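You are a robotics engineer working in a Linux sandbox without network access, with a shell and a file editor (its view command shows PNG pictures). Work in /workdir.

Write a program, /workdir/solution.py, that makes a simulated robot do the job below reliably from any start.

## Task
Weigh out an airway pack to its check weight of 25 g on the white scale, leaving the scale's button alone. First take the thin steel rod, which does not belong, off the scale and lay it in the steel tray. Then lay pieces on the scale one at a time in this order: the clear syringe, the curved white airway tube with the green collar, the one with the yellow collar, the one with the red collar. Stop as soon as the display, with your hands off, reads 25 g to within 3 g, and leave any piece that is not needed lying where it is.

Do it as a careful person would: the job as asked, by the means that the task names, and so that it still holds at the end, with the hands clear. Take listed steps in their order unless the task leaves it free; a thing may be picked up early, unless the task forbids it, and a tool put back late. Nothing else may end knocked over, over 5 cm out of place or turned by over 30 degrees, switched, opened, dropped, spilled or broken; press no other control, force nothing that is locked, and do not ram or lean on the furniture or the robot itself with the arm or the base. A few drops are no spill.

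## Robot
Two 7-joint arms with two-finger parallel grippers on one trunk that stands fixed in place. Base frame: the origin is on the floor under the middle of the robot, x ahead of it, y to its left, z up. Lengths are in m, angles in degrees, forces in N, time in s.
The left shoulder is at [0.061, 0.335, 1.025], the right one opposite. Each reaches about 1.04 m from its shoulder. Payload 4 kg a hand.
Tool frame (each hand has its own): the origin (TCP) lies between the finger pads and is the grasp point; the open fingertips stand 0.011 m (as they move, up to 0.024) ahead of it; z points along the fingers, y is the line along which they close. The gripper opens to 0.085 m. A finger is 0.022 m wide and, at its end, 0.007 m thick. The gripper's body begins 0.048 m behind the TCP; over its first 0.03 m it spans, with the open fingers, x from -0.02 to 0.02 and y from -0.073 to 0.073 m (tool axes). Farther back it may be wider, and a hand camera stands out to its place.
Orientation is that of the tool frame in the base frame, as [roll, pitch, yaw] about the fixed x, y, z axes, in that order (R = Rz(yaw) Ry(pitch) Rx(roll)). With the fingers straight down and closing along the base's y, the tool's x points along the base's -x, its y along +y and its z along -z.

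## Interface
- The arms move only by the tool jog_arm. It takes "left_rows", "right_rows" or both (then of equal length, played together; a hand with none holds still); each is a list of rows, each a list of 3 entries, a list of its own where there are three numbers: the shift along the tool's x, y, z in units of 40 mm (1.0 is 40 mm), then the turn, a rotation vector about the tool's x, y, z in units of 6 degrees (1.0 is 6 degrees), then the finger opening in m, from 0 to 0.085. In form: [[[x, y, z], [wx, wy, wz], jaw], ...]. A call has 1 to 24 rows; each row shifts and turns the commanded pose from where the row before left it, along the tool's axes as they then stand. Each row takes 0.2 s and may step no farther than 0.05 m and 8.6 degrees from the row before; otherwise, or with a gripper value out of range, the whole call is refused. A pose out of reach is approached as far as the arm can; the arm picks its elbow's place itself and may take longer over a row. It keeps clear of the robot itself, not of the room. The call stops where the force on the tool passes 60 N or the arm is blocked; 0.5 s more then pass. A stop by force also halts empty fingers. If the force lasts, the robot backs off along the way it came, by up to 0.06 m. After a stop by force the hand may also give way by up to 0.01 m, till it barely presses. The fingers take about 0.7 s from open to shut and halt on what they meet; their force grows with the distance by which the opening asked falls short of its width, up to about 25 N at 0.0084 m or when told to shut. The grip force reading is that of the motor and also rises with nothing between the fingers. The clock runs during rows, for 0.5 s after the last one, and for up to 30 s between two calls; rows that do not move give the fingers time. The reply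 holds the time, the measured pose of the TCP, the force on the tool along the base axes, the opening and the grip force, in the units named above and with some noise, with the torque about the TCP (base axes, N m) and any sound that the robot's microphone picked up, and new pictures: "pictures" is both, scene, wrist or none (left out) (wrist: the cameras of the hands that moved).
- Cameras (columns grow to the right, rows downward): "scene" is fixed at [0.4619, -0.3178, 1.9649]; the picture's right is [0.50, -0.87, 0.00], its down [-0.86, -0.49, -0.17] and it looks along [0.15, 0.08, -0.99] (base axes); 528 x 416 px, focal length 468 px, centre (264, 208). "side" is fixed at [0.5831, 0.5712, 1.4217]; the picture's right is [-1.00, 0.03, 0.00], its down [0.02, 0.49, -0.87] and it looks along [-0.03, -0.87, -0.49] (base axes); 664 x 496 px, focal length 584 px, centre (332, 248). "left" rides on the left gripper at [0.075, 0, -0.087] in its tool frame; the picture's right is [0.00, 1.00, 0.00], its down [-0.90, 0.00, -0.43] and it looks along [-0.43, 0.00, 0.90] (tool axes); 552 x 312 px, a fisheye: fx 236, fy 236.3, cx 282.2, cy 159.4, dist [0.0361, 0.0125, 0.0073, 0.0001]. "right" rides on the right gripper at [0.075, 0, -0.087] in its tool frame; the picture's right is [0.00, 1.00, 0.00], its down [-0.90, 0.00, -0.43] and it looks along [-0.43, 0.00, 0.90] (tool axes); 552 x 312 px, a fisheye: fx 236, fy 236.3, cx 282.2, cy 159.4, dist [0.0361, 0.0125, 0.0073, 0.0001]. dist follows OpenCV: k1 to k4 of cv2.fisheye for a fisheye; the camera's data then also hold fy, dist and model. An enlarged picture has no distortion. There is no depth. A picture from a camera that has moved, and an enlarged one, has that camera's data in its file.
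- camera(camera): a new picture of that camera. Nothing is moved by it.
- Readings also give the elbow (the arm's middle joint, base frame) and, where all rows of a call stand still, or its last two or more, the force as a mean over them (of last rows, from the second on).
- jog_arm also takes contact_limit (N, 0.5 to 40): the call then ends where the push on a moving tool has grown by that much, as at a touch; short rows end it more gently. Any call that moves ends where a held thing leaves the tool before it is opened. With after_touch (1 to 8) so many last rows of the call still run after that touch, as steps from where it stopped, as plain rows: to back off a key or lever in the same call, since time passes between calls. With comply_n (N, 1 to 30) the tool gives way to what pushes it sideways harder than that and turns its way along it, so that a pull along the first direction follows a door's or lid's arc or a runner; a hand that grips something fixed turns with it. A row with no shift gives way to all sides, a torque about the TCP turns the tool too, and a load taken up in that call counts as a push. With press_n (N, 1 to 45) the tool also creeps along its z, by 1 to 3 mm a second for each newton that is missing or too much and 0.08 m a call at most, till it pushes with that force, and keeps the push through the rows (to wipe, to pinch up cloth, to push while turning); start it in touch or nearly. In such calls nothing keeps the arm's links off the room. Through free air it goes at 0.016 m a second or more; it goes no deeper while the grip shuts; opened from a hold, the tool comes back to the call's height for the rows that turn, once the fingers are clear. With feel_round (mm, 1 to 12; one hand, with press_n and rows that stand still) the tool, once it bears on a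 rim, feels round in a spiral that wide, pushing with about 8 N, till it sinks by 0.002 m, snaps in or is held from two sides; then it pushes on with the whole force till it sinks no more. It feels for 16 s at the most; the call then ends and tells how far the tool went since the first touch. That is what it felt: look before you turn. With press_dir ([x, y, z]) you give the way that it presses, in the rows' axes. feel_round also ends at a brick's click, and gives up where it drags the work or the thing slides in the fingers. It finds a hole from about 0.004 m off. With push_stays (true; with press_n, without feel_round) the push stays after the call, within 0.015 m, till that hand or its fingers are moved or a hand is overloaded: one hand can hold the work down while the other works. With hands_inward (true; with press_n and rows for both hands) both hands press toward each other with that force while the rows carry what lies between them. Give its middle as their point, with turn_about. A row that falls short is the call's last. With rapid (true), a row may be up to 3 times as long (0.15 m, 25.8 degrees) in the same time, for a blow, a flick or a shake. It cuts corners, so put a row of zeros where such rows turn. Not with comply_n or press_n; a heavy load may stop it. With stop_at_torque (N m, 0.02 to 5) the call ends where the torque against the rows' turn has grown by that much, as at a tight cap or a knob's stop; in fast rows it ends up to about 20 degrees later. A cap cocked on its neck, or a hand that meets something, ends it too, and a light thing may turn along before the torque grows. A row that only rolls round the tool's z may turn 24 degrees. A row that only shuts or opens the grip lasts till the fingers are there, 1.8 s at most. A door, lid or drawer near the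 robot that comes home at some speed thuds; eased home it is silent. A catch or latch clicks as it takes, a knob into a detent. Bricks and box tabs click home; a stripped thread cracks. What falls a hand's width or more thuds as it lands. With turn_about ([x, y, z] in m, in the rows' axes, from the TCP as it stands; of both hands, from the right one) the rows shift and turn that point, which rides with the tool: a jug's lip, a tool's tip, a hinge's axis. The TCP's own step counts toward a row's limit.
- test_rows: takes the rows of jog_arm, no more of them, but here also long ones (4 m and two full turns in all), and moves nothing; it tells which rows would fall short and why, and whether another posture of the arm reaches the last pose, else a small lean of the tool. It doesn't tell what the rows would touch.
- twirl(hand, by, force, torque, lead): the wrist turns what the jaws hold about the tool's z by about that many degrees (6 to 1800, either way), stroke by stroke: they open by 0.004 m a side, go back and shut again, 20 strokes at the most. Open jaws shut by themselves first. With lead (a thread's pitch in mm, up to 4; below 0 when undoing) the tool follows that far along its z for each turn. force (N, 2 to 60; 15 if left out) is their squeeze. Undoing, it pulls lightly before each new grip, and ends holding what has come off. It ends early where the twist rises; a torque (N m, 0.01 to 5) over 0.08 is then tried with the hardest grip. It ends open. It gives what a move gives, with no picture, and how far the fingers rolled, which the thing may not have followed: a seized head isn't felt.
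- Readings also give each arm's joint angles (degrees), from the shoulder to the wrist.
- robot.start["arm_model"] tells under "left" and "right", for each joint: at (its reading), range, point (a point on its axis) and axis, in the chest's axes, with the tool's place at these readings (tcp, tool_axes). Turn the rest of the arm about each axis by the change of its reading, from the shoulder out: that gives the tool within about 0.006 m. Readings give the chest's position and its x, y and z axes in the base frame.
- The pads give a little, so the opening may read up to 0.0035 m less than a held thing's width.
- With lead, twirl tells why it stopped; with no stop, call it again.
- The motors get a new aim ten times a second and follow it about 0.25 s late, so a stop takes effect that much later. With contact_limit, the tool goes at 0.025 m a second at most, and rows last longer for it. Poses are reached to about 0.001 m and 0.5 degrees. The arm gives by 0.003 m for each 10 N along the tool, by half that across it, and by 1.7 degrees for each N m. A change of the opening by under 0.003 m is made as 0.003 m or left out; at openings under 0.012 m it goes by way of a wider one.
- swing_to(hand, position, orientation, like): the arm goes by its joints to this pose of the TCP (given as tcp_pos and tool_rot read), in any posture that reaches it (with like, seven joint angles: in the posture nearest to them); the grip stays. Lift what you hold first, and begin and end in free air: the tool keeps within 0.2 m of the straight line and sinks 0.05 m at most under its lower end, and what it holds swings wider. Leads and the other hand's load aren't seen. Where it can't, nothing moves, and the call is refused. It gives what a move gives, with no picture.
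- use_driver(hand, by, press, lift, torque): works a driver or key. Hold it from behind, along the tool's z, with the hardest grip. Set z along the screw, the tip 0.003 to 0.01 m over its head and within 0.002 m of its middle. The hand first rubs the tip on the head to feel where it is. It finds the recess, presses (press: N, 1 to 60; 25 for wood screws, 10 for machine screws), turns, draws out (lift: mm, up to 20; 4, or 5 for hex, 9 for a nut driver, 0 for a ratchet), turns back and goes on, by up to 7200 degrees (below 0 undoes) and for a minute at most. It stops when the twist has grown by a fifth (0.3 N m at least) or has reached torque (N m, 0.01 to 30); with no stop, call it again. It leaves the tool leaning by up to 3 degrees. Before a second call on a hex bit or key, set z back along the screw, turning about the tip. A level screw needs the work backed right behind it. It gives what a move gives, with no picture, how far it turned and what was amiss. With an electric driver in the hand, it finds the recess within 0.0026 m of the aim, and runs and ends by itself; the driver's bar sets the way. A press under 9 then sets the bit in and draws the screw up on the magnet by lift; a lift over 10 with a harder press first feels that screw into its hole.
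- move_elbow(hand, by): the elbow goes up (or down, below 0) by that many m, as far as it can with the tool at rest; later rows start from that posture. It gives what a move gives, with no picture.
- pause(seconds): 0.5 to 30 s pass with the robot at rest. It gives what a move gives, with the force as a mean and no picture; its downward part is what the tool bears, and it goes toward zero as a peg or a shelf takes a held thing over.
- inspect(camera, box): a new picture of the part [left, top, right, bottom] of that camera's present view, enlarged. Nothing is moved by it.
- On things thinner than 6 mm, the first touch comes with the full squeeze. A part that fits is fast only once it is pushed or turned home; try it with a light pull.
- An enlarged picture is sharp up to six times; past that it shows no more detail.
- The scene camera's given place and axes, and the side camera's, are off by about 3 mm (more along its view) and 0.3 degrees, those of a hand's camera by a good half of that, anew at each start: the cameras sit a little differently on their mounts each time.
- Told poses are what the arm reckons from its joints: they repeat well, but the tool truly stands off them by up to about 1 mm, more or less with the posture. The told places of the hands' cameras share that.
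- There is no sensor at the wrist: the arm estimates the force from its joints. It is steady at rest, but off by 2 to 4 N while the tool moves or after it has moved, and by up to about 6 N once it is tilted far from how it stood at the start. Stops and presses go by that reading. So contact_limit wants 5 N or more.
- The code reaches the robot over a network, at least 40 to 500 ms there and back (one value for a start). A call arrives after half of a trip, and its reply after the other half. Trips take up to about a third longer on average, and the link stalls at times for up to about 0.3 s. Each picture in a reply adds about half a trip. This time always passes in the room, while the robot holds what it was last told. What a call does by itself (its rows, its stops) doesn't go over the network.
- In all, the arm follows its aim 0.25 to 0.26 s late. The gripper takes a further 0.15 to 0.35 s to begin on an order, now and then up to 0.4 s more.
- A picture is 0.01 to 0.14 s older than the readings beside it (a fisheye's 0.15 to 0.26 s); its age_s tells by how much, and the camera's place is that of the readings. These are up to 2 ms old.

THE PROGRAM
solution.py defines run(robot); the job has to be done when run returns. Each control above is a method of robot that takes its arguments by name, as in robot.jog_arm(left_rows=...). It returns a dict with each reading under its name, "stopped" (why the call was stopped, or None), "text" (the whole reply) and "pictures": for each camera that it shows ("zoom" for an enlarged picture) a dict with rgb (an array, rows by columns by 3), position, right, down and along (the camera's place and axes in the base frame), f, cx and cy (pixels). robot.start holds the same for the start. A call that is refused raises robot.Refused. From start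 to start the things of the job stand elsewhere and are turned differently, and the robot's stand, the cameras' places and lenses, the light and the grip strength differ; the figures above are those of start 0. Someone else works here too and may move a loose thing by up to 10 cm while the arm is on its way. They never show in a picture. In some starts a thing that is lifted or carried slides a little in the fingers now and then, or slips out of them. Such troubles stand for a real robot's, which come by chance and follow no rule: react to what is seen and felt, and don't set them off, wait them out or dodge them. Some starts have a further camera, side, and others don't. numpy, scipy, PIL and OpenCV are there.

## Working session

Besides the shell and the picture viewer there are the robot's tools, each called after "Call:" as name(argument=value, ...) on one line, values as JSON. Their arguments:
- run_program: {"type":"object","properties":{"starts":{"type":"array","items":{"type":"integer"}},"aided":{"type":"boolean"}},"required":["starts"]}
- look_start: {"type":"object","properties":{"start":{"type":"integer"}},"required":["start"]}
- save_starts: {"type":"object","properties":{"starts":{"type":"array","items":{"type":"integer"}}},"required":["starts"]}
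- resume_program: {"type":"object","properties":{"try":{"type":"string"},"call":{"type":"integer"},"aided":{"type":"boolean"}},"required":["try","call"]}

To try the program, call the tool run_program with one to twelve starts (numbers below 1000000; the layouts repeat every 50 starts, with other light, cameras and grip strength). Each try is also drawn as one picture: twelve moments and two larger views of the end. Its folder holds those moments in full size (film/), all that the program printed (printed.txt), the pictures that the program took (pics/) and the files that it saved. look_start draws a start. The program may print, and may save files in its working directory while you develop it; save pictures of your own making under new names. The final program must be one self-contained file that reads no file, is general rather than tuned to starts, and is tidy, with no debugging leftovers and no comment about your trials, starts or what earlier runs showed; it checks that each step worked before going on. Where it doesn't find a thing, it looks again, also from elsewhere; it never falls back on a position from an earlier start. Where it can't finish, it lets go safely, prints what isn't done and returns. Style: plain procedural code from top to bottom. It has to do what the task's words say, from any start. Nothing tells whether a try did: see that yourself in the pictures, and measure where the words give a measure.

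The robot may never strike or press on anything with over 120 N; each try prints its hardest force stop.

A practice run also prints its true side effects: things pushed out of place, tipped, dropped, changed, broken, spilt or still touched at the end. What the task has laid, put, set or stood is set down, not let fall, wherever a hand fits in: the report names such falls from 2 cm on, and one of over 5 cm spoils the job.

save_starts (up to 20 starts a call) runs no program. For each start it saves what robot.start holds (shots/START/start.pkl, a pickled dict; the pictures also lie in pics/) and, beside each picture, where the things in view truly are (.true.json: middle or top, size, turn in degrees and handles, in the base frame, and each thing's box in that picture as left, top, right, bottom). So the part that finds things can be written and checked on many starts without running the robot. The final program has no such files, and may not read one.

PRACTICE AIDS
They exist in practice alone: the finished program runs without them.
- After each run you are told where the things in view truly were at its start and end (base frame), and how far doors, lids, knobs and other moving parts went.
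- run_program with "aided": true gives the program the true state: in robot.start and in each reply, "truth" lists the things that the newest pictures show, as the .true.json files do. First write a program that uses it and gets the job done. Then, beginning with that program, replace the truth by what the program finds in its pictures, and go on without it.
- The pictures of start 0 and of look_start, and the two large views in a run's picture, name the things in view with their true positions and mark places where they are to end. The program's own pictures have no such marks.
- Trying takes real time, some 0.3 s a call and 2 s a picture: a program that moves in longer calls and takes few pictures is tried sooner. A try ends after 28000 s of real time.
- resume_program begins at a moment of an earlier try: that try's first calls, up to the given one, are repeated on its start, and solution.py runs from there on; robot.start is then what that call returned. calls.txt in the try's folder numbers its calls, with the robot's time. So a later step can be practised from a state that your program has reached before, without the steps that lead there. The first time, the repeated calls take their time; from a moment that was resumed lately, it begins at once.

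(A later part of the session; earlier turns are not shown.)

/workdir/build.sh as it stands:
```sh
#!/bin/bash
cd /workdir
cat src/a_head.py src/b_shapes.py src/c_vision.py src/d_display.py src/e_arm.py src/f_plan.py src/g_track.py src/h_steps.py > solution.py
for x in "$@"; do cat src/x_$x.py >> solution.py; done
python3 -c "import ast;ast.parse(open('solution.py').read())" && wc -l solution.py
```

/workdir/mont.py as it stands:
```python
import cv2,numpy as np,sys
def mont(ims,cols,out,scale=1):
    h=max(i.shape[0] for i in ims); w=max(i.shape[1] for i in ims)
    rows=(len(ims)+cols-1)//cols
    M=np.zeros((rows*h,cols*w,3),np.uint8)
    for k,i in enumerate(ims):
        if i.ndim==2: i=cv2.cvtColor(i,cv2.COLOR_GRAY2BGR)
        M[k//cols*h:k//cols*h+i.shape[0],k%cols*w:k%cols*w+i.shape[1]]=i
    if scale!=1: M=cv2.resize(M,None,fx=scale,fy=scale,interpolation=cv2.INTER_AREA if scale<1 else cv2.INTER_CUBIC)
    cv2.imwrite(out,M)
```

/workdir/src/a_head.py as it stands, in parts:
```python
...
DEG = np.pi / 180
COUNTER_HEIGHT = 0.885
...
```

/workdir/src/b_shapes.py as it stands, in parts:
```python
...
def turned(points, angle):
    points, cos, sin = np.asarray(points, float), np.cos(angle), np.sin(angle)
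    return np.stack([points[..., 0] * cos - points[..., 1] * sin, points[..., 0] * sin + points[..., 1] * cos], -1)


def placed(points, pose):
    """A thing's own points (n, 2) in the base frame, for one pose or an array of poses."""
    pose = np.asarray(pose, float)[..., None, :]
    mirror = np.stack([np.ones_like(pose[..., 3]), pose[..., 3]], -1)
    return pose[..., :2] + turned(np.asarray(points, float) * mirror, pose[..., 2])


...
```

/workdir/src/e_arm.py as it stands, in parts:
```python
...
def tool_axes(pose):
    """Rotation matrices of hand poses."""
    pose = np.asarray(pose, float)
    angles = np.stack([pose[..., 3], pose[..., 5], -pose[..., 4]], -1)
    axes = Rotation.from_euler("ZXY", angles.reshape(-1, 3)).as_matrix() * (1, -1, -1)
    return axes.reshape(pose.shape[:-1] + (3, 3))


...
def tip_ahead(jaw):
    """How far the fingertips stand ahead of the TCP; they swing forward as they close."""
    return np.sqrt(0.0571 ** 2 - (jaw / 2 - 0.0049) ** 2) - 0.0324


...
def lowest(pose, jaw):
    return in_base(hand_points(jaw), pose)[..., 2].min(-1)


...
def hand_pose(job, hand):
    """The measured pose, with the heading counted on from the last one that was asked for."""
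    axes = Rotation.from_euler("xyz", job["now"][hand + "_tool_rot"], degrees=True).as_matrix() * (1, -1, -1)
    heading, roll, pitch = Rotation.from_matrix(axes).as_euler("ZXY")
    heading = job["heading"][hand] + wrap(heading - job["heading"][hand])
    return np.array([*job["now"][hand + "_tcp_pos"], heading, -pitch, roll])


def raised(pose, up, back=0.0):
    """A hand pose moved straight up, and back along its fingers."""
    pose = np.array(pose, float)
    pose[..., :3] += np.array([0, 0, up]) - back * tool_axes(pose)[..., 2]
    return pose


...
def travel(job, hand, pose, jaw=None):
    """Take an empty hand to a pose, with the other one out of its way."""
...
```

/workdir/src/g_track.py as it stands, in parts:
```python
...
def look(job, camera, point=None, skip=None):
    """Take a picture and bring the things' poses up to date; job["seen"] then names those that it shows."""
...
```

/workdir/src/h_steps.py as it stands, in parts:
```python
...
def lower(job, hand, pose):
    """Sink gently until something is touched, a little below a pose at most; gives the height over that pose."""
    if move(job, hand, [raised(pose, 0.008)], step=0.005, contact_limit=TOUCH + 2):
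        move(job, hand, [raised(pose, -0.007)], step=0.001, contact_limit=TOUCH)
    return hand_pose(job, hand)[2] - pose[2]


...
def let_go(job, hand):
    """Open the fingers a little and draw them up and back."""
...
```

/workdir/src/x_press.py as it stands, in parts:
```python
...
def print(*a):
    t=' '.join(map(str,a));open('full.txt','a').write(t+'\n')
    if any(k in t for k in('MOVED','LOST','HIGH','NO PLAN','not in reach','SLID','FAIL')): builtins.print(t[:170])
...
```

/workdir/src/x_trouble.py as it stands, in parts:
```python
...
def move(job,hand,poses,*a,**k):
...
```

```bash
cd /workdir && cat src/g_track.py src/h_steps.py
```

```text
# ---------------------------------------------------------------- keeping track of the things

def photo(job, camera, point=None, half=0.2):
    """An enlarged picture: of what lies before a hand, or of the scene round a point of the counter."""
    box = HAND_BOX
    if camera == "scene":
        whole, spot = job["robot"].start["pictures"]["scene"], np.array([*point, job["level"]])
        frame = np.array(whole["rgb"].shape[1::-1])
        size = frame * min(half * whole["f"] / np.linalg.norm(whole["position"] - spot) / frame[1], 0.5)
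        middle = np.clip(project(whole, spot), size, frame - size)
        box = [int(edge) for edge in (*(middle - size), *(middle + size))]
    picture = dict(job["robot"].inspect(camera=camera, box=box)["pictures"]["zoom"])
    picture["clear"] = np.ones(picture["rgb"].shape[:2], np.uint8)
    if camera in HANDS:
        picture["clear"] = own_hand(job, camera, picture)
    return picture


def follows_edge(job, picture, name, pose, height):
    """Whether a sighting of a colourless piece may be no more than an edge of the tray, the scale or its display."""
    points, eye = placed(beads(name)[0], pose), picture["position"]
    rise = job["level"] + np.array([0, 0.01, 0.02])[:, None, None] - height
    points = points + (eye[:2] - points) * rise / (eye[2] - height)
    apart = [(np.abs(local(points, job["poses"][base])) - half).max(-1) + 0.002 for base, half in HALF.items()]
    on_display = np.all(np.abs(local(pose[:2], job["poses"]["scale"]) - DISPLAY) < (0.012, 0.04))
    return name not in COLLARS and (on_display or np.median(np.abs(apart), axis=-1).min() < 0.006)


def without(job, picture, name):
    """A picture in which the scale or the tray is blanked out, as either may pass for the other."""
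    clear = picture["clear"].copy()
    if name in job["poses"]:
        outline = placed(rounded(*HALF[name], 0.01), job["poses"][name])
        corners = [(*point, job["level"] + up) for point in outline for up in (0, SHAPES[name]["axis"])]
        cv2.fillConvexPoly(clear, cv2.convexHull(np.round(project(picture, corners)).astype(np.int32)), 0)
    return dict(picture, clear=clear)


def sightings(job, picture, name, middle, reach, yaws=None):
    """Sightings of a thing near a point that agree with where the scale and the tray stand."""
    height = job["level"] + SHAPES[name]["axis"]
    if name in ROOM:
        other = "tray" if name == "scale" else "scale"
        return [each for each in find(without(job, picture, other), name, height, middle, reach, yaws)
                if np.linalg.norm(each[2][:2] - job["poses"].get(other, np.full(2, np.inf))[:2]) > 0.15]
    near_scale = np.all(np.abs(local(middle, job["poses"]["scale"])) < np.add(HALF["scale"], reach))
    return [each for up in ((0, TOP["scale"]) if near_scale else (0,))
            for each in find(picture, name, height + up, middle, reach, yaws)
            if (support(job, each[2]) == "scale") == (up > 0)
            and not follows_edge(job, picture, name, each[2], height + up)]


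def open_view(name):
    """The share of a thing that a picture has to show to give its pose."""
    return 0.45 if name in ROOM else 0.7


def best_of(found):
    return max(filter(None, found), key=lambda each: each[0] + 0.2 * each[1], default=None)


def recognise(job, picture, name, middle):
    """A thing's best sighting in a picture, or None. Where it was before, a poorer or half hidden one will do."""
    options, reach = [], 0.28
    if name not in ROOM and any(base not in job["poses"] for base in ROOM):
        return None
    if name in job["poses"]:
        pose = job["poses"][name]
        if np.linalg.norm(pose[:2] - middle) > 0.3:
            return None
        middle, reach = pose[:2], 0.14
        nearby = sightings(job, picture, name, middle, 0.012, pose[2] + np.arange(-10, 11, 5) * DEG)
        options = [(match + 0.14, share, at) for match, share, at in nearby if share > open_view(name) / 2]
    if all(match < 0.8 or share < open_view(name) for match, share, _ in options):
        options += [each for each in sightings(job, picture, name, middle, reach) if each[1] > 1.2 * open_view(name)]
    return best_of(each for each in options if each[0] > 0.65)


def differ(one, other, distance):
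    """Whether two poses of a thing are apart by more than a distance, in the middle or at its ends."""
    turn = abs(wrap(one[2] - other[2]))
    return np.linalg.norm(one[:2] - other[:2]) > distance or 0.05 * turn > distance or one[3] != other[3]


def look(job, camera, point=None, skip=None):
    """Take a picture and bring the things' poses up to date; job["seen"] then names those that it shows."""
    picture = photo(job, camera, point)
    if point is None:
        eye, along = picture["position"], picture["along"]
        point = eye[:2] + along[:2] * (job["level"] - eye[2]) / along[2]
    poses, job["seen"] = job["poses"], set()
    for name in SHAPES:
        sighting = name != skip and recognise(job, picture, name, point)
        if sighting:
            job["seen"].add(name)
            _, share, pose = sighting
            if share > open_view(name) and (camera in HANDS or name not in poses or differ(poses[name], pose, 0.02)):
                poses[name] = pose[:4]
    return job["seen"]


def look_closely(job, point, choice=0):
    """Look at a point of the counter with a hand's camera, from the easiest vantage or from a later one."""
    for hand, pose in vantage(job, point)[choice:]:
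        if travel(job, hand, pose, 0.07):
            return look(job, hand)
    return set()


def stations(job, depths):
    """Points to look at, along the counter to both sides of the scale, or ahead while that is not found."""
    frame = job["poses"].get("scale", np.array([0.68, 0, 0, 1]))
    return placed([(u, v) for u in depths for v in (0, -0.22, -0.44, 0.22, 0.44)], frame)


def sweep(job):
    """Look all along the counter with the scene camera for what is missing, and keep the best sighting of each."""
    park_both(job)
    views = [(photo(job, "scene", point), point) for point in stations(job, [0.02])]
    for name in [name for name in SHAPES if name not in job["poses"]]:
        sighting = best_of(recognise(job, picture, name, point) for picture, point in views)
        if sighting:
            job["poses"][name] = sighting[2][:4]


def locate(job, name):
    """Make sure where a thing is: round its last place first, then all over the counter."""
    if name in job["seen"]:
        return True
    last = [job["poses"][name][:2]] if name in job["poses"] else []
    if any(name in look_closely(job, point, choice) for point in last for choice in (0, 2)):
        return True
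    job["poses"].pop(name, None)
    sweep(job)
    return name in job["poses"] or any(name in look_closely(job, point) for point in stations(job, [0.08, -0.1]))


def rests_on(job, name, target):
    points = placed(beads(name)[0], job["poses"][name])
    return margin_in(points, target, job["poses"][target]).min() > -0.006


# ---------------------------------------------------------------- the steps

def choose_plan(job, name, target):
    """The best plan whose poses the arm can really take, or None."""
    for plan in plans(job, name, target)[:8]:
        hand, grasp, release = plan["hand"], plan["grasp"], plan["release"]
        park(job, other_hand(hand))
        path = route(job, hand, raised(grasp, 0.03)) + [grasp, raised(grasp, 0.035), raised(release, 0.03), release]
        if in_reach(job, hand, path):
            return plan
    return None


def line_up(job, name, target):
    """Bring a hand over a piece, looking and planning anew on the way; gives the plan, or None to begin again."""
    for up, back in ((0.03, 0.06), (0.025, 0)):
        plan, before = choose_plan(job, name, target), job["poses"][name]
        job["seen"] = set()
        if not plan or not travel(job, plan["hand"], raised(plan["grasp"], up, back), plan["jaw"]):
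            return None
        if name not in look(job, plan["hand"]) or differ(before, job["poses"][name], 0.025):
            return None
    plan = choose_plan(job, name, target)
    return plan if plan and travel(job, plan["hand"], raised(plan["grasp"], 0.02), plan["jaw"]) else None


def lower(job, hand, pose):
    """Sink gently until something is touched, a little below a pose at most; gives the height over that pose."""
    if move(job, hand, [raised(pose, 0.008)], step=0.005, contact_limit=TOUCH + 2):
        move(job, hand, [raised(pose, -0.007)], step=0.001, contact_limit=TOUCH)
    return hand_pose(job, hand)[2] - pose[2]


def grip(job, hand, jaw):
    """Set the fingers and wait for them; gives the opening that they come to."""
    job["jaw"][hand] = jaw
    job["now"] = job["robot"].jog_arm(**{hand + "_rows": [[[0, 0, 0], [0, 0, 0], float(jaw)]]})
    return job["now"][hand + "_grip_width"]


def holds(job, hand):
    return job["jaw"][hand] == 0 and job["now"][hand + "_grip_width"] > 0.004


def take(job, name, plan, slack):
    """Set the fingers down round a piece and shut them; True if they hold something as wide as it is."""
    hand, width = plan["hand"], SHAPES[name]["width"]
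    lower(job, hand, plan["grasp"])
    here = hand_pose(job, hand)
    tips = lowest(here, plan["jaw"])
    if tips > foot(job, name, job["poses"][name]) + 0.006:
        return False
    move(job, hand, [raised(here, TIP_GAP + max(tips - lowest(here, width), 0))])
    opening = grip(job, hand, 0)
    return holds(job, hand) and abs(opening - width + 0.001) < slack


def deliver(job, name, target, plan):
    """Carry a piece low over the counter and set it down on its target, or failing that where it came from."""
    hand, release = plan["hand"], plan["release"]
    grasp, held = hand_pose(job, hand), plan["held"]
    for tries_left in range(3, -1, -1):
        here = hand_pose(job, hand)
        path = carry_path(job, name, here, carried(held, grasp, here), release)
        move(job, hand, path, step=0.02)
        job["poses"][name] = carried(held, grasp, hand_pose(job, hand))
        if not holds(job, hand):
            return
        before = dict(job["poses"])
        look(job, hand, skip=name)
        changed = any(other not in before or differ(before[other], pose, 0.008)
                      for other, pose in job["poses"].items() if np.linalg.norm(pose[:2] - release[:2]) < 0.25)
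        if arrived(job, hand, path[-1]) and not changed and lower(job, hand, release) < 0.012:
            return
        place = best_place(job, hand, name, target, free_places(job, name, target, held[3]), grasp, held, plan["rise"])
        release = place[1] if place and tries_left > 1 else grasp
    set_down(job, hand)


def set_down(job, hand):
    """Lower what a hand holds onto whatever lies under it."""
    here = hand_pose(job, hand)
    lower(job, hand, raised(here, min(job["level"] + TIP_GAP - lowest(here, job["now"][hand + "_grip_width"]), 0)))


def let_go(job, hand):
    """Open the fingers a little and draw them up and back."""
    if job["jaw"][hand] == 0:
        jaw = min(job["now"][hand + "_grip_width"] + 0.014, 0.085)
        if grip(job, hand, jaw) < jaw - 0.004:
            grip(job, hand, jaw)
    here = hand_pose(job, hand)
    move(job, hand, [raised(here, 0.03)])
    move(job, hand, [raised(here, 0.03, 0.07)], max(job["jaw"][hand], 0.05))


def slide(job, name):
    """Rest the fingertips on a piece that cannot be taken where it lies, and draw it a little way."""
    plan = best_slide(job, name)
    if plan and travel(job, plan[0], raised(plan[1], 0.025), 0.002):
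        hand, pose, shift = plan
        lower(job, hand, pose)
        here = hand_pose(job, hand)
        down = tool_axes(here).T @ (0, 0, -1)
        move(job, hand, [here + (*shift, 0, 0, 0, 0)], step=0.004, press_n=TOUCH, press_dir=down.tolist())
        job["poses"][name] = job["poses"][name] + (*shift, 0, 0)
        let_go(job, hand)
        look(job, hand)


def bring(job, name, target):
    """Lay a piece on its target and see that it lies there, trying again where it does not."""
    if name not in job["poses"] and not locate(job, name):
        return False
    misses = 0
    for _ in range(ATTEMPTS):
        plan = line_up(job, name, target)
        if plan:
            if take(job, name, plan, 0.005 + 0.002 * misses):
                deliver(job, name, target, plan)
            else:
                misses += 1
            let_go(job, plan["hand"])
            look(job, plan["hand"])
        if not (locate(job, target) and locate(job, name)):
            return False
        if rests_on(job, name, target):
            return True
        if (plan and misses in (3, 5)) or not choose_plan(job, name, target):
            slide(job, name)
    return False


def weigh(job):
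    """The grams on the display with both hands off, or None if no camera can read them."""
    park_both(job)
    scale, height = job["poses"]["scale"], job["level"] + TOP["scale"]
    point, votes = placed([np.divide(DISPLAY, 2)], scale)[0], np.zeros(100)
    for camera, pose in [("scene", None)] * 2 + vantage(job, point):
        if camera == "scene" or travel(job, camera, pose, 0.07):
            picture = photo(job, camera, point, 0.11)
            for _, _, sighting in find(picture, "scale", height, scale[:2], 0.12, scale[2] + np.arange(-30, 31, 5) * DEG)[:1]:
                grams, lead = read_digits(picture, sighting, height)
                votes[grams] += lead
        if votes.max() > 0.25:
            return int(votes.argmax())
    return None


def survey(job):
    """Find the scale and the tray, and take a close look at both."""
    if not (locate(job, "scale") and locate(job, "tray")):
        return False
    look_closely(job, job["poses"]["scale"][:2])
    return locate(job, "scale")


def put_back(job, names):
    """Look for pieces afresh, and lay those on the scale again that are not on it."""
    for name in names:
        job["poses"].pop(name)
    job["seen"] = set()
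    return all(locate(job, name) and (rests_on(job, name, "scale") or bring(job, name, "scale")) for name in names)


def weigh_out(job):
    """Do the whole job; gives what is left undone, or None."""
    if not survey(job):
        return "the scale or the tray was not found, so nothing was moved"
    if not bring(job, "rod", "tray"):
        return "the rod is not in the tray, and no piece is on the scale"
    grams = weigh(job)
    if grams is None or grams > TOLERANCE:
        return "the display does not show an empty scale, so no piece was laid on it"
    for count, name in enumerate(PIECES, 1):
        if not bring(job, name, "scale"):
            return f"the {name} piece is not on the scale, and the check weight is not reached"
        least, grams = grams + TOLERANCE, weigh(job)
        if grams is not None and grams < least and put_back(job, PIECES[:count]):
            grams = weigh(job)
        if grams is None or grams < least:
            return f"the display does not show the weight of the {name} piece, and the check weight is not reached"
        print(f"With the {name} piece the display reads {grams} g.")
        if grams >= CHECK_WEIGHT - TOLERANCE:
            break
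    park_both(job)
    look(job, "scene", job["poses"]["tray"][:2])
    if not (rests_on(job, "rod", "tray") or bring(job, "rod", "tray")):
        return "the rod is no longer in the tray"
    return None if abs(grams - CHECK_WEIGHT) <= TOLERANCE else f"the display reads {grams} g, not the check weight"


def run(robot):
    job = dict(robot=robot, now=robot.start, level=COUNTER_HEIGHT, poses={}, seen=set(), heading={}, jaw={})
    for hand in HANDS:
        model = robot.start["arm_model"][hand]
        twist = np.sign(model["axis"][6][2]) * model["at"][6] * DEG
        job["heading"][hand] = outward(job, hand, robot.start[hand + "_tcp_pos"]) + twist
        job["jaw"][hand] = 0.04
    try:
        undone = weigh_out(job)
    except robot.Refused as refusal:
        undone = f"the robot refused a move ({refusal})"
    for hand in HANDS:
        if holds(job, hand):
            set_down(job, hand)
            let_go(job, hand)
    park_both(job)
    print(f"Not done: {undone}." if undone else "Done: the rod is in the tray and the pack is at its check weight.")
```

```bash
cd /workdir && cat src/x_log.py src/x_trouble.py src/x_m*.py show.py; ls runs | tail -20; cat runs/016_start61/full.txt | head -120
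```

```text
# ---- development logging
import pickle, builtins
LOG=[]
def _w(*a): open('full.txt','a').write(' '.join(map(str,a))+'\n')
def _f(x):
    if isinstance(x,np.ndarray): return str(np.round(x,3).tolist())
    if isinstance(x,dict) and 'grasp' in x: return '%s cost %.1f %s %s jaw %.3f to %s %s'%(x['hand'],x['cost'],x['grasp'][:3].round(3),(x['grasp'][3:]/DEG).round(),x['jaw'],x['release'][:3].round(3),(x['release'][3:]/DEG).round())
    if isinstance(x,dict): return ''
    if isinstance(x,float): return '%.4f'%x
    return str(x)
def _trace(name,depth=[0]):
    fn=globals()[name]
    def inner(job,*a,**k):
        depth[0]+=1
        if name in('bring','locate') and not (name=='locate' and a[0] in job['seen']): _w('  '*depth[0]+'>',name,*map(_f,a))
        r=fn(job,*a,**k);depth[0]-=1
        if name=='move':
            if job['now']['stopped'] and 'contact_limit' not in k: _w('  '*depth[0],'STOPPED',a[0],job['now']['stopped'][:150],job['now'][a[0]+'_grip_width']);builtins.print('STOPPED',job['now']['stopped'][:100])
        elif name=='recognise':
            if r: 
                old=job['poses'].get(a[1]);d='new' if old is None else '%.0fmm %.0fdeg'%(1e3*np.linalg.norm(old[:2]-r[2][:2]),wrap(old[2]-r[2][2])/DEG)
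                _w('  '*depth[0]+'   .',a[1],'m %.2f s %.2f'%r[:2],_f(r[2][:4]),d)
                if old is not None and differ(old,r[2],0.03) and r[1]>open_view(a[1]): builtins.print('MOVED',a[1],d,'m %.2f s %.2f'%r[:2],job['now']['time'])
        elif name=='photo':
            q={k:v for k,v in r.items() if k!='clear'};q['rgb']=cv2.imencode('.png',r['rgb'])[1]
            LOG.append(dict(cam=a[0],pic=q,poses=dict(job['poses']),now={k:v for k,v in job['now'].items() if k not in('pictures','truth','text','arm_model')}))
            _w('  '*depth[0],'photo',len(LOG)-1,*map(_f,a),'t',job['now']['time'])
        elif not (name=='locate' and r and len(a)==1 and False):
            _w('  '*depth[0],name,*[_f(x) for x in a if not isinstance(x,dict)],'->',_f(r))
            if name=='slide': builtins.print('SLIDE',a[0],job['now']['time'])
            if name in('take','line_up','travel') and not r: builtins.print('FAILED',name,a[0],job['now']['time'])
        return r
    globals()[name]=inner
for _n in ('move','recognise','photo','bring','locate','choose_plan','line_up','take','lower','grip','deliver','weigh','travel','set_down','slide','best_slide'): _trace(_n)
_run=run
def run(robot):
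    try: _run(robot)
    finally: pickle.dump(LOG,open('log.pkl','wb'))


# ---- development only: emulated troubles
_rng=[None];_done=set()
_bring,_move,_deliver=bring,move,deliver
def bring(job,name,target):
    if _rng[0] is None: _rng[0]=np.random.default_rng(int(abs(job['robot'].start['pictures']['scene']['position'][0])*1e7))
    r=_rng[0]
    if 'moved' in MODES and ('m',name) not in _done and name in job['poses'] and name!='rod':
        _done.add(('m',name));a=r.uniform(0,7);d=r.uniform(0.03,0.1)
        job['poses'][name]=job['poses'][name]+[d*np.cos(a),d*np.sin(a),r.uniform(-.6,.6),0]
        _w('EMULATE moved',name,d)
    return _bring(job,name,target)
_carrying=[None]
def deliver(job,name,target,plan):
    r=_rng[0]
    if 'slip' in MODES and ('s',name) not in _done: _done.add(('s',name));_carrying[0]=name
    if 'target' in MODES and ('t',name) not in _done and name in('rod','green'):
        _done.add(('t',name));a=r.uniform(0,7);d=r.uniform(0.03,0.1);sh=np.array([d*np.cos(a),d*np.sin(a),0,0])
        on=[n for n in job['poses'] if n==target or (n!=name and n not in ROOM and support(job,job['poses'][n])==target)]
        for n in on: job['poses'][n]=job['poses'][n]+sh
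        plan=dict(plan);plan['release']=plan['release']+[*sh[:2],0,0,0,0]
        builtins.print('EMULATE target',name,sh[:2].round(3))
    return _deliver(job,name,target,plan)
def move(job,hand,poses,*a,**k):
    if _carrying[0] and k.get('step')==0.02:
        name,_carrying[0]=_carrying[0],None
        f=_rng[0].uniform(0,1);n=max(1,int(f*len(poses)))
        if 'edge' in MODES:
            base='tray' if name=='rod' and f>.5 else 'scale'
            P=np.vstack([np.linspace(a_,b_,5)[:-1] for a_,b_ in zip(poses,poses[1:])])
            d=(np.abs(local(P[:,:2],job['poses'][base]))-HALF[base]).max(-1)
            i=np.abs(d-_rng[0].uniform(-0.005,0.03)).argmin()
            poses=list(poses[:i//4+1])+[P[i]];n=len(poses)
        _move(job,hand,poses[:n],*a,**k)
        w=job['now'][hand+'_grip_width']
        grip(job,hand,w+0.02);grip(job,hand,0)
        builtins.print('EMULATE slip',name,'at %.2f'%f,local(hand_pose(job,hand)[:2],job['poses']['scale']).round(3),job['now'][hand+'_grip_width'])
        return False
    return _move(job,hand,poses,*a,**k)
MODES=('moved',);CHECK_WEIGHT=34
MODES=('slip',)
MODES=('target',)
MODES=('slip','edge')
import pickle,sys,cv2,numpy as np
from mont import mont
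L=pickle.load(open(f'runs/{sys.argv[1]}/log.pkl','rb'))
ims=[]
for i in sys.argv[2:]:
    im=cv2.imdecode(L[int(i)]['pic']['rgb'],1)[...,::-1].copy();cv2.putText(im,i,(5,25),0,0.8,(0,0,255),2);ims.append(im)
mont(ims,min(len(ims),3),'v/o.png',1 if len(ims)<3 else 0.8)
013_start37
013_start39
014_start52
014_start53
014_start55
014_start56
014_start68
014_start75
015_start57
015_start58
015_start59
015_start60
015_start61
015_start62
016_start60
016_start61
016_start63
016_start64
016_start65
016_start66
  > locate scale
   photo 0 scene [0.7, 0.0] t 16.2
   photo 1 scene [0.7, -0.22] t 16.2
   photo 2 scene [0.7, -0.44] t 16.2
   photo 3 scene [0.7, 0.22] t 16.2
   photo 4 scene [0.7, 0.44] t 16.2
     . scale m 0.96 s 1.00 [0.688, 0.075, -0.006, 1.0] new
     . scale m 0.94 s 0.78 [0.688, 0.075, 6.276, 1.0] new
 locate scale -> True
  > locate tray
   photo 5 scene [0.708, 0.075] t 16.2
   photo 6 scene [0.707, -0.145] t 16.2
   photo 7 scene [0.705, -0.365] t 16.2
   photo 8 scene [0.709, 0.295] t 16.2
   photo 9 scene [0.711, 0.515] t 16.2
   travel left [0.692, 0.081, 1.015, -0.091, 0.349, 0.0] 0.0700 -> True
   photo 10 left None t 30.0
     . scale m 1.06 s 0.56 [0.679, 0.076, -0.006, 1.0] 9mm 0deg
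   travel right [0.691, -0.146, 1.015, 0.001, 0.349, 0.0] 0.0700 -> True
   photo 11 right None t 40.1
     . tray m 0.88 s 0.76 [0.833, -0.265, 2.487, 1.0] new
 locate tray -> True
 travel right [0.607, 0.051, 1.015, 0.326, 0.349, 0.0] 0.0700 -> True
 photo 12 right None t 49.3
   . scale m 1.01 s 0.92 [0.679, 0.077, 0.0, 1.0] 1mm -0deg
   . rod m 0.92 s 1.00 [0.699, 0.077, 3.142, 1.0] new
   . syringe m 0.75 s 1.00 [0.726, 0.269, 4.496, 1.0] new
   . yellow m 0.94 s 1.00 [0.605, 0.243, 4.471, 1.0] new
 locate scale -> True
  > bring rod tray
     choose_plan rod tray -> right cost 2.3 [0.709 0.077 0.932] [360.  25.   0.] jaw 0.033 to [ 0.841 -0.27   0.916] [333.  25.   0.]
     travel right [0.683, 0.077, 1.016, 6.283, 0.436, 0.0] 0.0330 -> True
     photo 13 right None t 58.5
       . scale m 1.00 s 0.41 [0.679, 0.077, -0.011, 1.0] 1mm 1deg
       . rod m 1.07 s 1.00 [0.697, 0.077, 3.142, 1.0] 2mm 0deg
       . syringe m 0.95 s 1.00 [0.726, 0.272, 4.462, 1.0] 3mm 2deg
       . yellow m 1.11 s 0.44 [0.605, 0.246, 4.481, 1.0] 3mm -1deg
     choose_plan rod tray -> right cost 1.0 [0.707 0.077 0.932] [360.  25.   0.] jaw 0.033 to [ 0.841 -0.27   0.916] [333.  25.   0.]
     travel right [0.707, 0.077, 0.957, 6.283, 0.436, 0.0] 0.0330 -> True
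     photo 14 right None t 64.3
       . scale m 1.00 s 0.28 [0.679, 0.077, 0.006, 1.0] 0mm -0deg
       . rod m 1.04 s 0.77 [0.696, 0.077, 3.142, 1.0] 1mm 0deg
       . syringe m 0.98 s 0.54 [0.726, 0.268, 4.437, 1.0] 4mm 1deg
     choose_plan rod tray -> right cost 0.9 [0.706 0.077 0.932] [360.  25.   0.] jaw 0.033 to [ 0.841 -0.27   0.916] [333.  25.   0.]
     travel right [0.706, 0.077, 0.952, 6.283, 0.436, 0.0] 0.0330 -> True
   line_up rod tray -> right cost 0.9 [0.706 0.077 0.932] [360.  25.   0.] jaw 0.033 to [ 0.841 -0.27   0.916] [333.  25.   0.]
     lower right [0.706, 0.077, 0.932, 6.283, 0.436, 0.0] -> -0.0027
     grip right 0 -> 0.0099
   take rod 0.0050 -> True
     grip right 0.0299 -> 0.0299
     grip right 0 -> 0.0000
   deliver rod tray -> None
   grip right 0.0140 -> 0.0141
   photo 15 right None t 87.9
     . scale m 1.00 s 0.45 [0.679, 0.077, 0.017, 1.0] 0mm -1deg
     . tray m 0.85 s 0.55 [0.839, -0.256, 2.487, 1.0] 11mm 0deg
     . syringe m 1.04 s 0.55 [0.726, 0.271, 4.457, 1.0] 1mm 0deg
   locate tray -> True
    > locate rod
     travel right [0.653, -0.02, 1.015, 0.198, 0.349, 0.0] 0.0700 -> True
     photo 16 right None t 94.9
       . scale m 0.93 s 0.65 [0.678, 0.076, -0.006, 1.0] 1mm 0deg
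       . tray m 0.91 s 0.39 [0.833, -0.25, 2.498, 1.0] 8mm -1deg
       . rod m 0.85 s 1.00 [0.727, -0.045, 3.179, 1.0] 40mm -9deg
   locate rod -> True
   choose_plan rod tray -> right cost 2.0 [ 0.737 -0.044  0.914] [362.  25.   0.] jaw 0.025 to [ 0.848 -0.259  0.916] [343.  25.   0.]
     choose_plan rod tray -> right cost 2.0 [ 0.737 -0.044  0.914] [362.  25.   0.] jaw 0.025 to [ 0.848 -0.259  0.916] [343.  25.   0.]
     travel right [0.711, -0.045, 0.998, 6.321, 0.436, 0.0] 0.0250 -> True
     photo 17 right None t 103.1
       . scale m 0.77 s 0.36 [0.678, 0.077, 0.0, 1.0] 1mm -0deg
       . tray m 0.90 s 0.50 [0.843, -0.261, 2.493, 1.0] 6mm -0deg
       . rod m 0.98 s 1.00 [0.725, -0.045, 3.179, 1.0] 1mm 0deg
     choose_plan rod tray -> right cost 1.3 [ 0.715 -0.045  0.914] [362.  25.   0.] jaw 0.025 to [ 0.834 -0.256  0.916] [333.  25.   0.]
     travel right [0.715, -0.045, 0.939, 6.321, 0.436, 0.0] 0.0250 -> True
     photo 18 right None t 107.8
       . tray m 0.92 s 0.27 [0.84, -0.26, 2.487, 1.0] 3mm 0deg
       . rod m 0.97 s 0.87 [0.725, -0.044, 3.184, 1.0] 1mm -0deg
     choose_plan rod tray -> right cost 1.3 [ 0.715 -0.045  0.914] [362.  25.   0.] jaw 0.025 to [ 0.834 -0.256  0.916] [333.  25.   0.]
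     travel right [0.715, -0.045, 0.934, 6.326, 0.436, 0.0] 0.0250 -> True
   line_up rod tray -> right cost 1.3 [ 0.715 -0.045  0.914] [362.  25.   0.] jaw 0.025 to [ 0.834 -0.256  0.916] [333.  25.   0.]
     lower right [0.715, -0.045, 0.914, 6.326, 0.436, 0.0] -> -0.0021
     grip right 0 -> 0.0099
   take rod 0.0050 -> True
     photo 19 right None t 125.6
       . tray m 0.97 s 0.55 [0.84, -0.271, 2.487, 1.0] 10mm 0deg
     photo 20 right None t 129.6
       . tray m 0.98 s 0.55 [0.839, -0.27, 2.487, 1.0] 1mm 0deg
     lower right [0.831, -0.266, 0.915, -0.48, 0.438, -0.002] -> 0.0023
   deliver rod tray -> None
   grip right 0.0239 -> 0.0240
   photo 21 right None t 141.6
     . tray m 1.10 s 0.70 [0.838, -0.269, 2.482, 1.0] 1mm 0deg
     . rod m 0.89 s 1.00 [0.84, -0.272, 2.65, 1.0] 3mm 1deg
   locate tray -> True
   locate rod -> True
 bring rod tray -> True
   photo 22 scene [0.635, 0.076] 0.1100 t 148.5
 weigh -> 0
  > bring syringe scale
     choose_plan syringe scale -> left cost 2.6 [0.725 0.267 0.913] [436.  20.   0.] jaw 0.040 to [0.718 0.076 0.931] [360.  20.   0.]
     travel left [0.72, 0.247, 1.0, 7.604, 0.349, 0.0] 0.0400 -> True
     photo 23 left None t 154.4
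       . syringe m 0.99 s 1.00 [0.728, 0.266, 4.503, 1.0] 6mm -2deg
       . yellow m 1.06 s 0.47 [0.609, 0.243, 4.494, 1.0] 3mm -1deg
       . red m 0.83 s 1.00 [0.664, 0.38, 3.142, 1.0] new
     choose_plan syringe scale -> left cost 1.5 [0.727 0.261 0.913] [438.  20.   0.] jaw 0.040 to [0.718 0.076 0.931] [360.  20.   0.]
     travel left [0.727, 0.261, 0.938, 7.645, 0.349, 0.0] 0.0400 -> True
     photo 24 left None t 160.0
       . syringe m 0.93 s 1.00 [0.728, 0.265, 4.49, 1.0] 2mm 1deg
       . yellow m 1.04 s 0.39 [0.602, 0.241, 4.326, 1.0] 4mm 8deg
       . red m 1.00 s 1.00 [0.664, 0.379, 3.151, 1.0] 1mm -1deg
     choose_plan syringe scale -> left cost 1.3 [0.727 0.26  0.913] [437.  20.   0.] jaw 0.040 to [0.718 0.076 0.931] [360.  20.   0.]
     travel left [0.727, 0.26, 0.933, 7.631, 0.349, 0.0] 0.0400 -> True
   line_up syringe scale -> left cost 1.3 [0.727 0.26  0.913] [437.  20.   0.] jaw 0.040 to [0.718 0.076 0.931] [360.  20.   0.]
     lower left [0.727, 0.26, 0.913, 7.631, 0.349, 0.0] -> -0.0039
     grip left 0 -> 0.0165
   take syringe 0.0050 -> True
     grip left 0.0365 -> 0.0363
     grip left 0 -> 0.0000
   deliver syringe scale -> None
```

```bash
cd /workdir && sed -n 120,175p runs/016_start61/full.txt | cut -c1-170; python3 show.py 016_start61 27 28 && cp v/o.png v/o1.png; grep -n "slide" -B12 -A8 runs/016_start66/full.txt | cut -c1-170 | head -60
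```

```text
   deliver syringe scale -> None
   grip left 0.0140 -> 0.0141
   photo 25 left None t 182.9
     . scale m 1.08 s 0.34 [0.68, 0.076, -0.006, 1.0] 2mm 0deg
     . yellow m 1.09 s 0.74 [0.608, 0.243, 4.471, 1.0] 3mm 0deg
     . red m 1.01 s 1.00 [0.663, 0.378, 3.142, 1.0] 1mm 1deg
   locate scale -> True
    > locate syringe
     travel left [0.65, 0.169, 1.015, 0.02, 0.349, 0.0] 0.0700 -> True
     photo 26 left None t 188.3
       . scale m 1.02 s 0.53 [0.68, 0.075, 0.0, 1.0] 2mm -0deg
       . syringe m 0.68 s 1.00 [0.721, 0.189, 3.061, 1.0] 19mm 43deg
       . yellow m 1.04 s 0.37 [0.606, 0.237, 4.373, 1.0] 6mm 6deg
       . red m 0.97 s 1.00 [0.663, 0.379, 3.196, 1.0] 1mm -3deg
   locate syringe -> True
   choose_plan syringe scale -> left cost 3.4 [0.702 0.19  0.913] [355.  20.   0.] jaw 0.026 to [0.706 0.075 0.931] [360.  20.   0.]
     choose_plan syringe scale -> left cost 3.4 [0.702 0.19  0.913] [355.  20.   0.] jaw 0.026 to [0.706 0.075 0.931] [360.  20.   0.]
     travel left [0.682, 0.192, 1.0, 6.203, 0.349, 0.0] 0.0260 -> True
     photo 27 left None t 194.4
       . scale m 0.92 s 0.59 [0.679, 0.075, 0.0, 1.0] 1mm 0deg
       . syringe m 0.78 s 1.00 [0.721, 0.188, 3.103, 1.0] 1mm -2deg
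       . red m 0.99 s 0.96 [0.662, 0.379, 3.151, 1.0] 1mm 3deg
     choose_plan syringe scale -> left cost 3.6 [0.702 0.189 0.913] [358.  20.   0.] jaw 0.026 to [0.705 0.075 0.931] [360.  20.   0.]
     travel left [0.702, 0.189, 0.938, 6.244, 0.349, 0.0] 0.0260 -> True
     photo 28 left None t 199.7
   line_up syringe scale -> None
    > locate scale
     travel left [0.604, 0.085, 1.015, -0.136, 0.349, 0.0] 0.0700 -> True
     photo 29 left None t 205.3
       . scale m 1.04 s 0.85 [0.68, 0.076, 0.0, 1.0] 1mm 0deg
       . syringe m 0.84 s 1.00 [0.724, 0.19, 3.008, 1.0] 3mm 5deg
       . yellow m 1.09 s 0.88 [0.607, 0.242, 4.461, 1.0] 2mm 1deg
   locate scale -> True
   locate syringe -> True
   choose_plan syringe scale -> left cost 3.2 [0.705 0.192 0.913] [352.  20.   0.] jaw 0.026 to [0.706 0.076 0.931] [360.  20.   0.]
     choose_plan syringe scale -> left cost 3.2 [0.705 0.192 0.913] [352.  20.   0.] jaw 0.026 to [0.706 0.076 0.931] [360.  20.   0.]
     travel left [0.684, 0.195, 1.0, 6.15, 0.349, 0.0] 0.0260 -> True
     photo 30 left None t 211.9
       . scale m 0.93 s 0.62 [0.679, 0.075, 0.0, 1.0] 1mm 0deg
       . syringe m 0.86 s 0.96 [0.721, 0.189, 3.096, 1.0] 3mm -5deg
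       . yellow m 0.88 s 0.35 [0.605, 0.236, 4.373, 1.0] 6mm 5deg
       . red m 1.04 s 0.81 [0.661, 0.379, 3.142, 1.0] 0mm 1deg
     choose_plan syringe scale -> left cost 3.5 [0.702 0.189 0.913] [357.  20.   0.] jaw 0.026 to [0.705 0.075 0.931] [360.  20.   0.]
     travel left [0.702, 0.189, 0.938, 6.237, 0.349, 0.0] 0.0260 -> True
     photo 31 left None t 216.3
   line_up syringe scale -> None
    > locate scale
     travel left [0.604, 0.085, 1.015, -0.136, 0.349, 0.0] 0.0700 -> True
     photo 32 left None t 222.2
       . scale m 1.04 s 0.82 [0.68, 0.075, 0.0, 1.0] 1mm 0deg
       . syringe m 0.84 s 1.00 [0.724, 0.19, 3.036, 1.0] 3mm 3deg
       . yellow m 1.06 s 0.91 [0.608, 0.243, 4.501, 1.0] 2mm -2deg
   locate scale -> True
   locate syringe -> True
   choose_plan syringe scale -> left cost 2.6 [0.705 0.192 0.913] [354.  20.   0.] jaw 0.026 to [0.706 0.075 0.931] [360.  20.   0.]
     choose_plan syringe scale -> left cost 2.6 [0.705 0.192 0.913] [354.  20.   0.] jaw 0.026 to [0.706 0.075 0.931] [360.  20.   0.]
172-   deliver green scale -> None
173-   grip right 0.0140 -> 0.0140
174-   photo 26 right None t 230.5
175-     . scale m 0.98 s 0.68 [0.745, -0.101, 0.0, 1.0] 1mm 0deg
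176-     . tray m 0.96 s 0.41 [0.813, -0.447, 0.922, 1.0] 11mm 0deg
177-     . rod m 0.75 s 1.00 [0.811, -0.463, 3.745, 1.0] 6mm -2deg
178-     . syringe m 0.93 s 1.00 [0.788, -0.105, 2.949, 1.0] 4mm 2deg
179-     . green m 1.06 s 1.00 [0.697, -0.215, 2.858, 1.0] 15mm -14deg
180-     . yellow m 1.08 s 0.42 [0.664, 0.053, 3.491, 1.0] 2mm 4deg
181-   locate scale -> True
182-   locate green -> True
183-   choose_plan green scale -> None
184:     best_slide green -> ('right', array([ 0.69287209, -0.21434826,  0.92348937,  0.18618398,  0.        ,
185-        0.        ]), array([-0.02474874, -0.02474874]))
186-     travel right [0.693, -0.214, 0.948, 0.186, 0.0, 0.0] 0.0020 -> True
187-     lower right [0.693, -0.214, 0.923, 0.186, 0.0, 0.0] -> 0.0009
188-     photo 27 right None t 247.4
189-       . scale m 0.88 s 0.66 [0.746, -0.102, -0.011, 1.0] 1mm 1deg
190-       . tray m 0.93 s 0.32 [0.81, -0.453, 0.933, 1.0] 5mm -0deg
191-       . syringe m 0.92 s 0.70 [0.789, -0.106, 2.974, 1.0] 1mm -1deg
192-       . green m 0.91 s 1.00 [0.695, -0.215, 2.88, 1.0] 33mm -1deg
193:   slide green -> None
194-     choose_plan green scale -> None
195-   line_up green scale -> None
196-    > locate scale
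197-     travel right [0.67, -0.107, 1.015, 0.063, 0.349, 0.0] 0.0700 -> True
198-     photo 28 right None t 252.8
199-       . scale m 1.02 s 0.88 [0.745, -0.101, -0.006, 1.0] 1mm -0deg
200-       . syringe m 0.98 s 1.00 [0.789, -0.105, 2.967, 1.0] 1mm 0deg
201-       . green m 1.06 s 0.88 [0.697, -0.217, 2.913, 1.0] 3mm -2deg
202-       . yellow m 1.05 s 0.89 [0.665, 0.05, 3.551, 1.0] 1mm 0deg
203-   locate scale -> True
204-   locate green -> True
205-   choose_plan green scale -> None
206:     best_slide green -> ('right', array([ 0.69280034, -0.2165412 ,  0.92348937,  0.18287361,  0.        ,
207-        0.        ]), array([-0.03031089, -0.0175    ]))
208-     travel right [0.693, -0.217, 0.948, 0.183, 0.0, 0.0] 0.0020 -> True
209-     lower right [0.693, -0.217, 0.923, 0.183, 0.0, 0.0] -> 0.0011
210-     photo 29 right None t 267.5
211-       . scale m 0.86 s 0.67 [0.745, -0.102, -0.006, 1.0] 1mm 0deg
212-       . tray m 0.96 s 0.35 [0.801, -0.442, 0.906, 1.0] 19mm 1deg
213-       . syringe m 0.93 s 0.68 [0.788, -0.105, 2.99, 1.0] 1mm -1deg
214-       . green m 0.92 s 1.00 [0.692, -0.208, 2.846, 1.0] 36mm 4deg
215:   slide green -> None
216-     choose_plan green scale -> None
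217-   line_up green scale -> None
218-    > locate scale
219-     travel right [0.669, -0.107, 1.015, 0.064, 0.349, 0.0] 0.0700 -> True
220-     photo 30 right None t 273.2
221-       . scale m 1.03 s 0.90 [0.745, -0.101, 0.0, 1.0] 2mm -0deg
222-       . syringe m 0.99 s 1.00 [0.789, -0.104, 2.967, 1.0] 0mm 0deg
223-       . green m 1.07 s 0.80 [0.694, -0.21, 2.88, 1.0] 2mm -2deg
224-       . yellow m 1.06 s 0.88 [0.665, 0.051, 3.551, 1.0] 1mm 0deg
225-   locate scale -> True
226-   locate green -> True
227-   choose_plan green scale -> None
228:     best_slide green -> ('right', array([ 0.68977665, -0.20896218,  0.92348937,  0.19527241,  0.        ,
229-        0.        ]), array([-0.0175    , -0.03031089]))
230-     travel right [0.69, -0.209, 0.948, 0.195, 0.0, 0.0] 0.0020 -> True
231-     lower right [0.69, -0.209, 0.923, 0.195, 0.0, 0.0] -> 0.0010
```

View /workdir/v/o1.png

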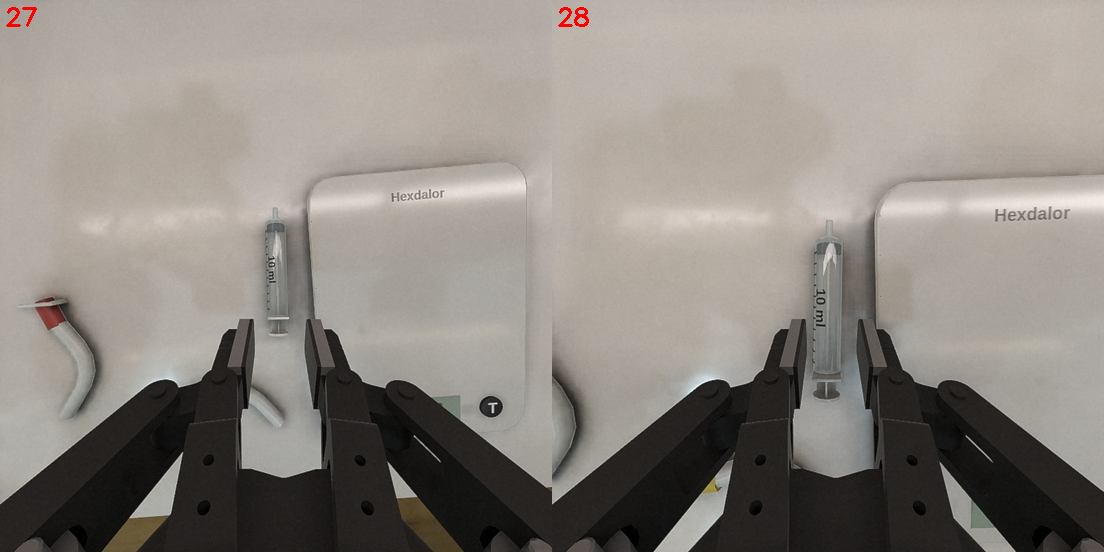

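```bash
cd /workdir && python3 show.py 016_start66 26 27 29 && grep -n "press_n" -r runs/016_start66/calls.txt | cut -c1-200 | head; ls runs/016_start66 runs/016_start66/film | head -40
```

```text
runs/016_start66:
calls.txt
film
film.png
full.txt
log.pkl
pics
printed.txt
solution.py

runs/016_start66/film:
00_0s.png
01_48s.png
02_69s.png
03_87s.png
04_105s.png
05_128s.png
06_159s.png
07_191s.png
08_231s.png
09_273s.png
10_326s.png
11_361s.png
```

View /workdir/v/o.png

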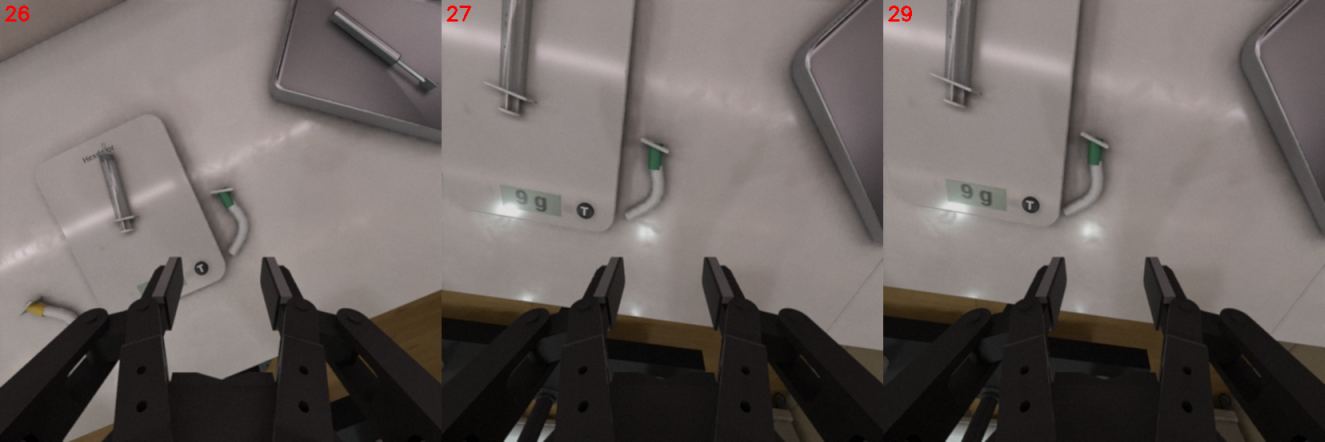

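```bash
cd /workdir && head -5 runs/016_start66/calls.txt; awk '$0 ~ /2[2-4][0-9]\.[0-9]/' runs/016_start66/calls.txt | cut -c1-200 | head -30; sed -n 1,30p src/x_press.py
```

```text
1 5.4 s jog_arm
2 7.8 s jog_arm
3 13.2 s jog_arm
4 15.6 s jog_arm
5 15.6 s inspect
113 220.8 s jog_arm
114 223.6 s jog_arm
115 224.8 s jog_arm
116 226.4 s jog_arm
117 227.6 s jog_arm
118 228.9 s jog_arm
119 230.5 s jog_arm
120 230.6 s inspect
121 236.3 s jog_arm
122 238.1 s jog_arm
123 241.7 s jog_arm
124 244.4 s jog_arm
125 245.8 s jog_arm
126 247.4 s jog_arm
127 247.5 s inspect
import pickle, time
NAMES={'skin retractor':'rod','steel instrument tray':'tray','medium syringe':'syringe','swab scale':'scale','green oral airway':'green','yellow oral airway':'yellow','red oral airway':'red'}
LOG=[]
import builtins
def print(*a):
    t=' '.join(map(str,a));open('full.txt','a').write(t+'\n')
    if any(k in t for k in('MOVED','LOST','HIGH','NO PLAN','not in reach','SLID','FAIL')): builtins.print(t[:170])
def proj(p,P):
    d=np.asarray(P,float)-np.asarray(p['position'])
    x=d@np.asarray(p['right']);y=d@np.asarray(p['down']);z=d@np.asarray(p['along'])
    return np.stack([p['cx']+p['f']*x/z,p['cy']+p.get('fy',p['f'])*y/z],-1)
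def note(job,tag,reply):
    T={NAMES[t['name']]:t for t in reply.get('truth',[]) if t['name'] in NAMES}
    for n,t in T.items():
        new=np.array([*t['centre'][:2],np.radians(t['yaw']+(90 if n=='scale' else 0)),1. if t['tilt']<90 else -1.])
        old=job['poses'].get(n)
        if old is not None and n!=job.get('holding') and np.linalg.norm(old[:2]-new[:2])>0.004:
            print('   MOVED',n,tag,'t',job['now']['time'],old.round(3),new.round(3),'by %.3f'%np.linalg.norm(old[:2]-new[:2]),'tilt',t['tilt'],[job['now'][h+'_tcp_pos'] for h in HANDS])
        job['poses'][n]=new;job['T'][n]=t
    for c,p in reply['pictures'].items():
        q=dict(p);q['rgb']=cv2.imencode('.png',p['rgb'])[1]
        LOG.append(dict(tag=tag,cam=c,pic=q,truth=dict(job['T']),seen=list(T),now={k:v for k,v in job['now'].items() if k not in('pictures','truth','text','arm_model')}))
def look(job,hand,tag,wide=True):
    note(job,tag+':'+hand,job['robot'].inspect(camera=hand,box=[102,0,462,300]))
def scene(job,tag,point=None,half=0.1):
    if point is None: return note(job,tag+':scene',job['robot'].camera(camera='scene'))
    p=job['robot'].start['pictures']['scene'];q=proj(p,[*point[:2],.9]);h=half*p['f']/np.linalg.norm(p['position']-[*point[:2],.9])
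    q=np.clip(q,[h*1.27,h],[528-h*1.27,416-h])
    note(job,tag+':scene',job['robot'].inspect(camera='scene',box=[int(q[0]-h*1.27),int(q[1]-h),int(q[0]+h*1.27),int(q[1]+h)]))
def info(job,hand,tag):
```

```bash
cd /workdir && cat > src/x_slide.py <<'EOF'

def run(robot):
    job = dict(robot=robot, now=robot.start, level=COUNTER_HEIGHT, poses={}, seen=set(), heading={'left':0,'right':0}, jaw={'left':0.04,'right':0.05})
    job['poses']={'scale':np.array([0.745,-0.101,0,1.]),'green':np.array([0.697,-0.215,2.858,1.]),'syringe':np.array([0.788,-0.105,2.949,1.]),'tray':np.array([0.813,-0.447,0.922,1.])}
    hand='right'
    look(job,hand);print(job['poses']['green'])
    for pitch,force,off,ang,hd in ((0,6,0,-135,0),(0,15,0,-135,0),(0,6,-0.012,-90,0),(25,6,0,-135,0),(25,15,0,-90,0),(0,6,0,-90,90),(0,15,0,0,0),(0,4,0,90,0),(25,6,0,90,0),(25,6,0,180,0)):
        p0=job['poses']['green'].copy()
        shift=turned((0.025,0),ang*DEG)
        pt=placed([(0.004,0)],p0)[0]+off*shift/0.025
        pose=np.array([*pt,0,hd*DEG,pitch*DEG,0])
        pose[:2]-=turned((tip_ahead(0)*np.sin(pitch*DEG)-0.011*np.cos(pitch*DEG)*(pitch>0),0),pose[3])
        pose[2]=0.885+0.014-lowest(pose,0)
        travel(job,hand,raised(pose,0.025),0.002)
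        h=lower(job,hand,pose)
        here=hand_pose(job,hand);down=tool_axes(here).T@(0,0,-1)
        move(job,hand,[here+(*shift,0,0,0,0)],step=0.004,press_n=force,press_dir=down.tolist())
        e=hand_pose(job,hand);f=job['now']['right_force'];st=job['now']['stopped']
        let_go(job,hand);look(job,hand)
        print((pitch,force,off,ang,hd),'touch %.4f'%h,'hand',(e-here)[:3].round(4),f,st,'piece',(job['poses']['green']-p0)[:3].round(3),'green' in job['seen'])
EOF
./build.sh slide
```

```text
1120 solution.py
```

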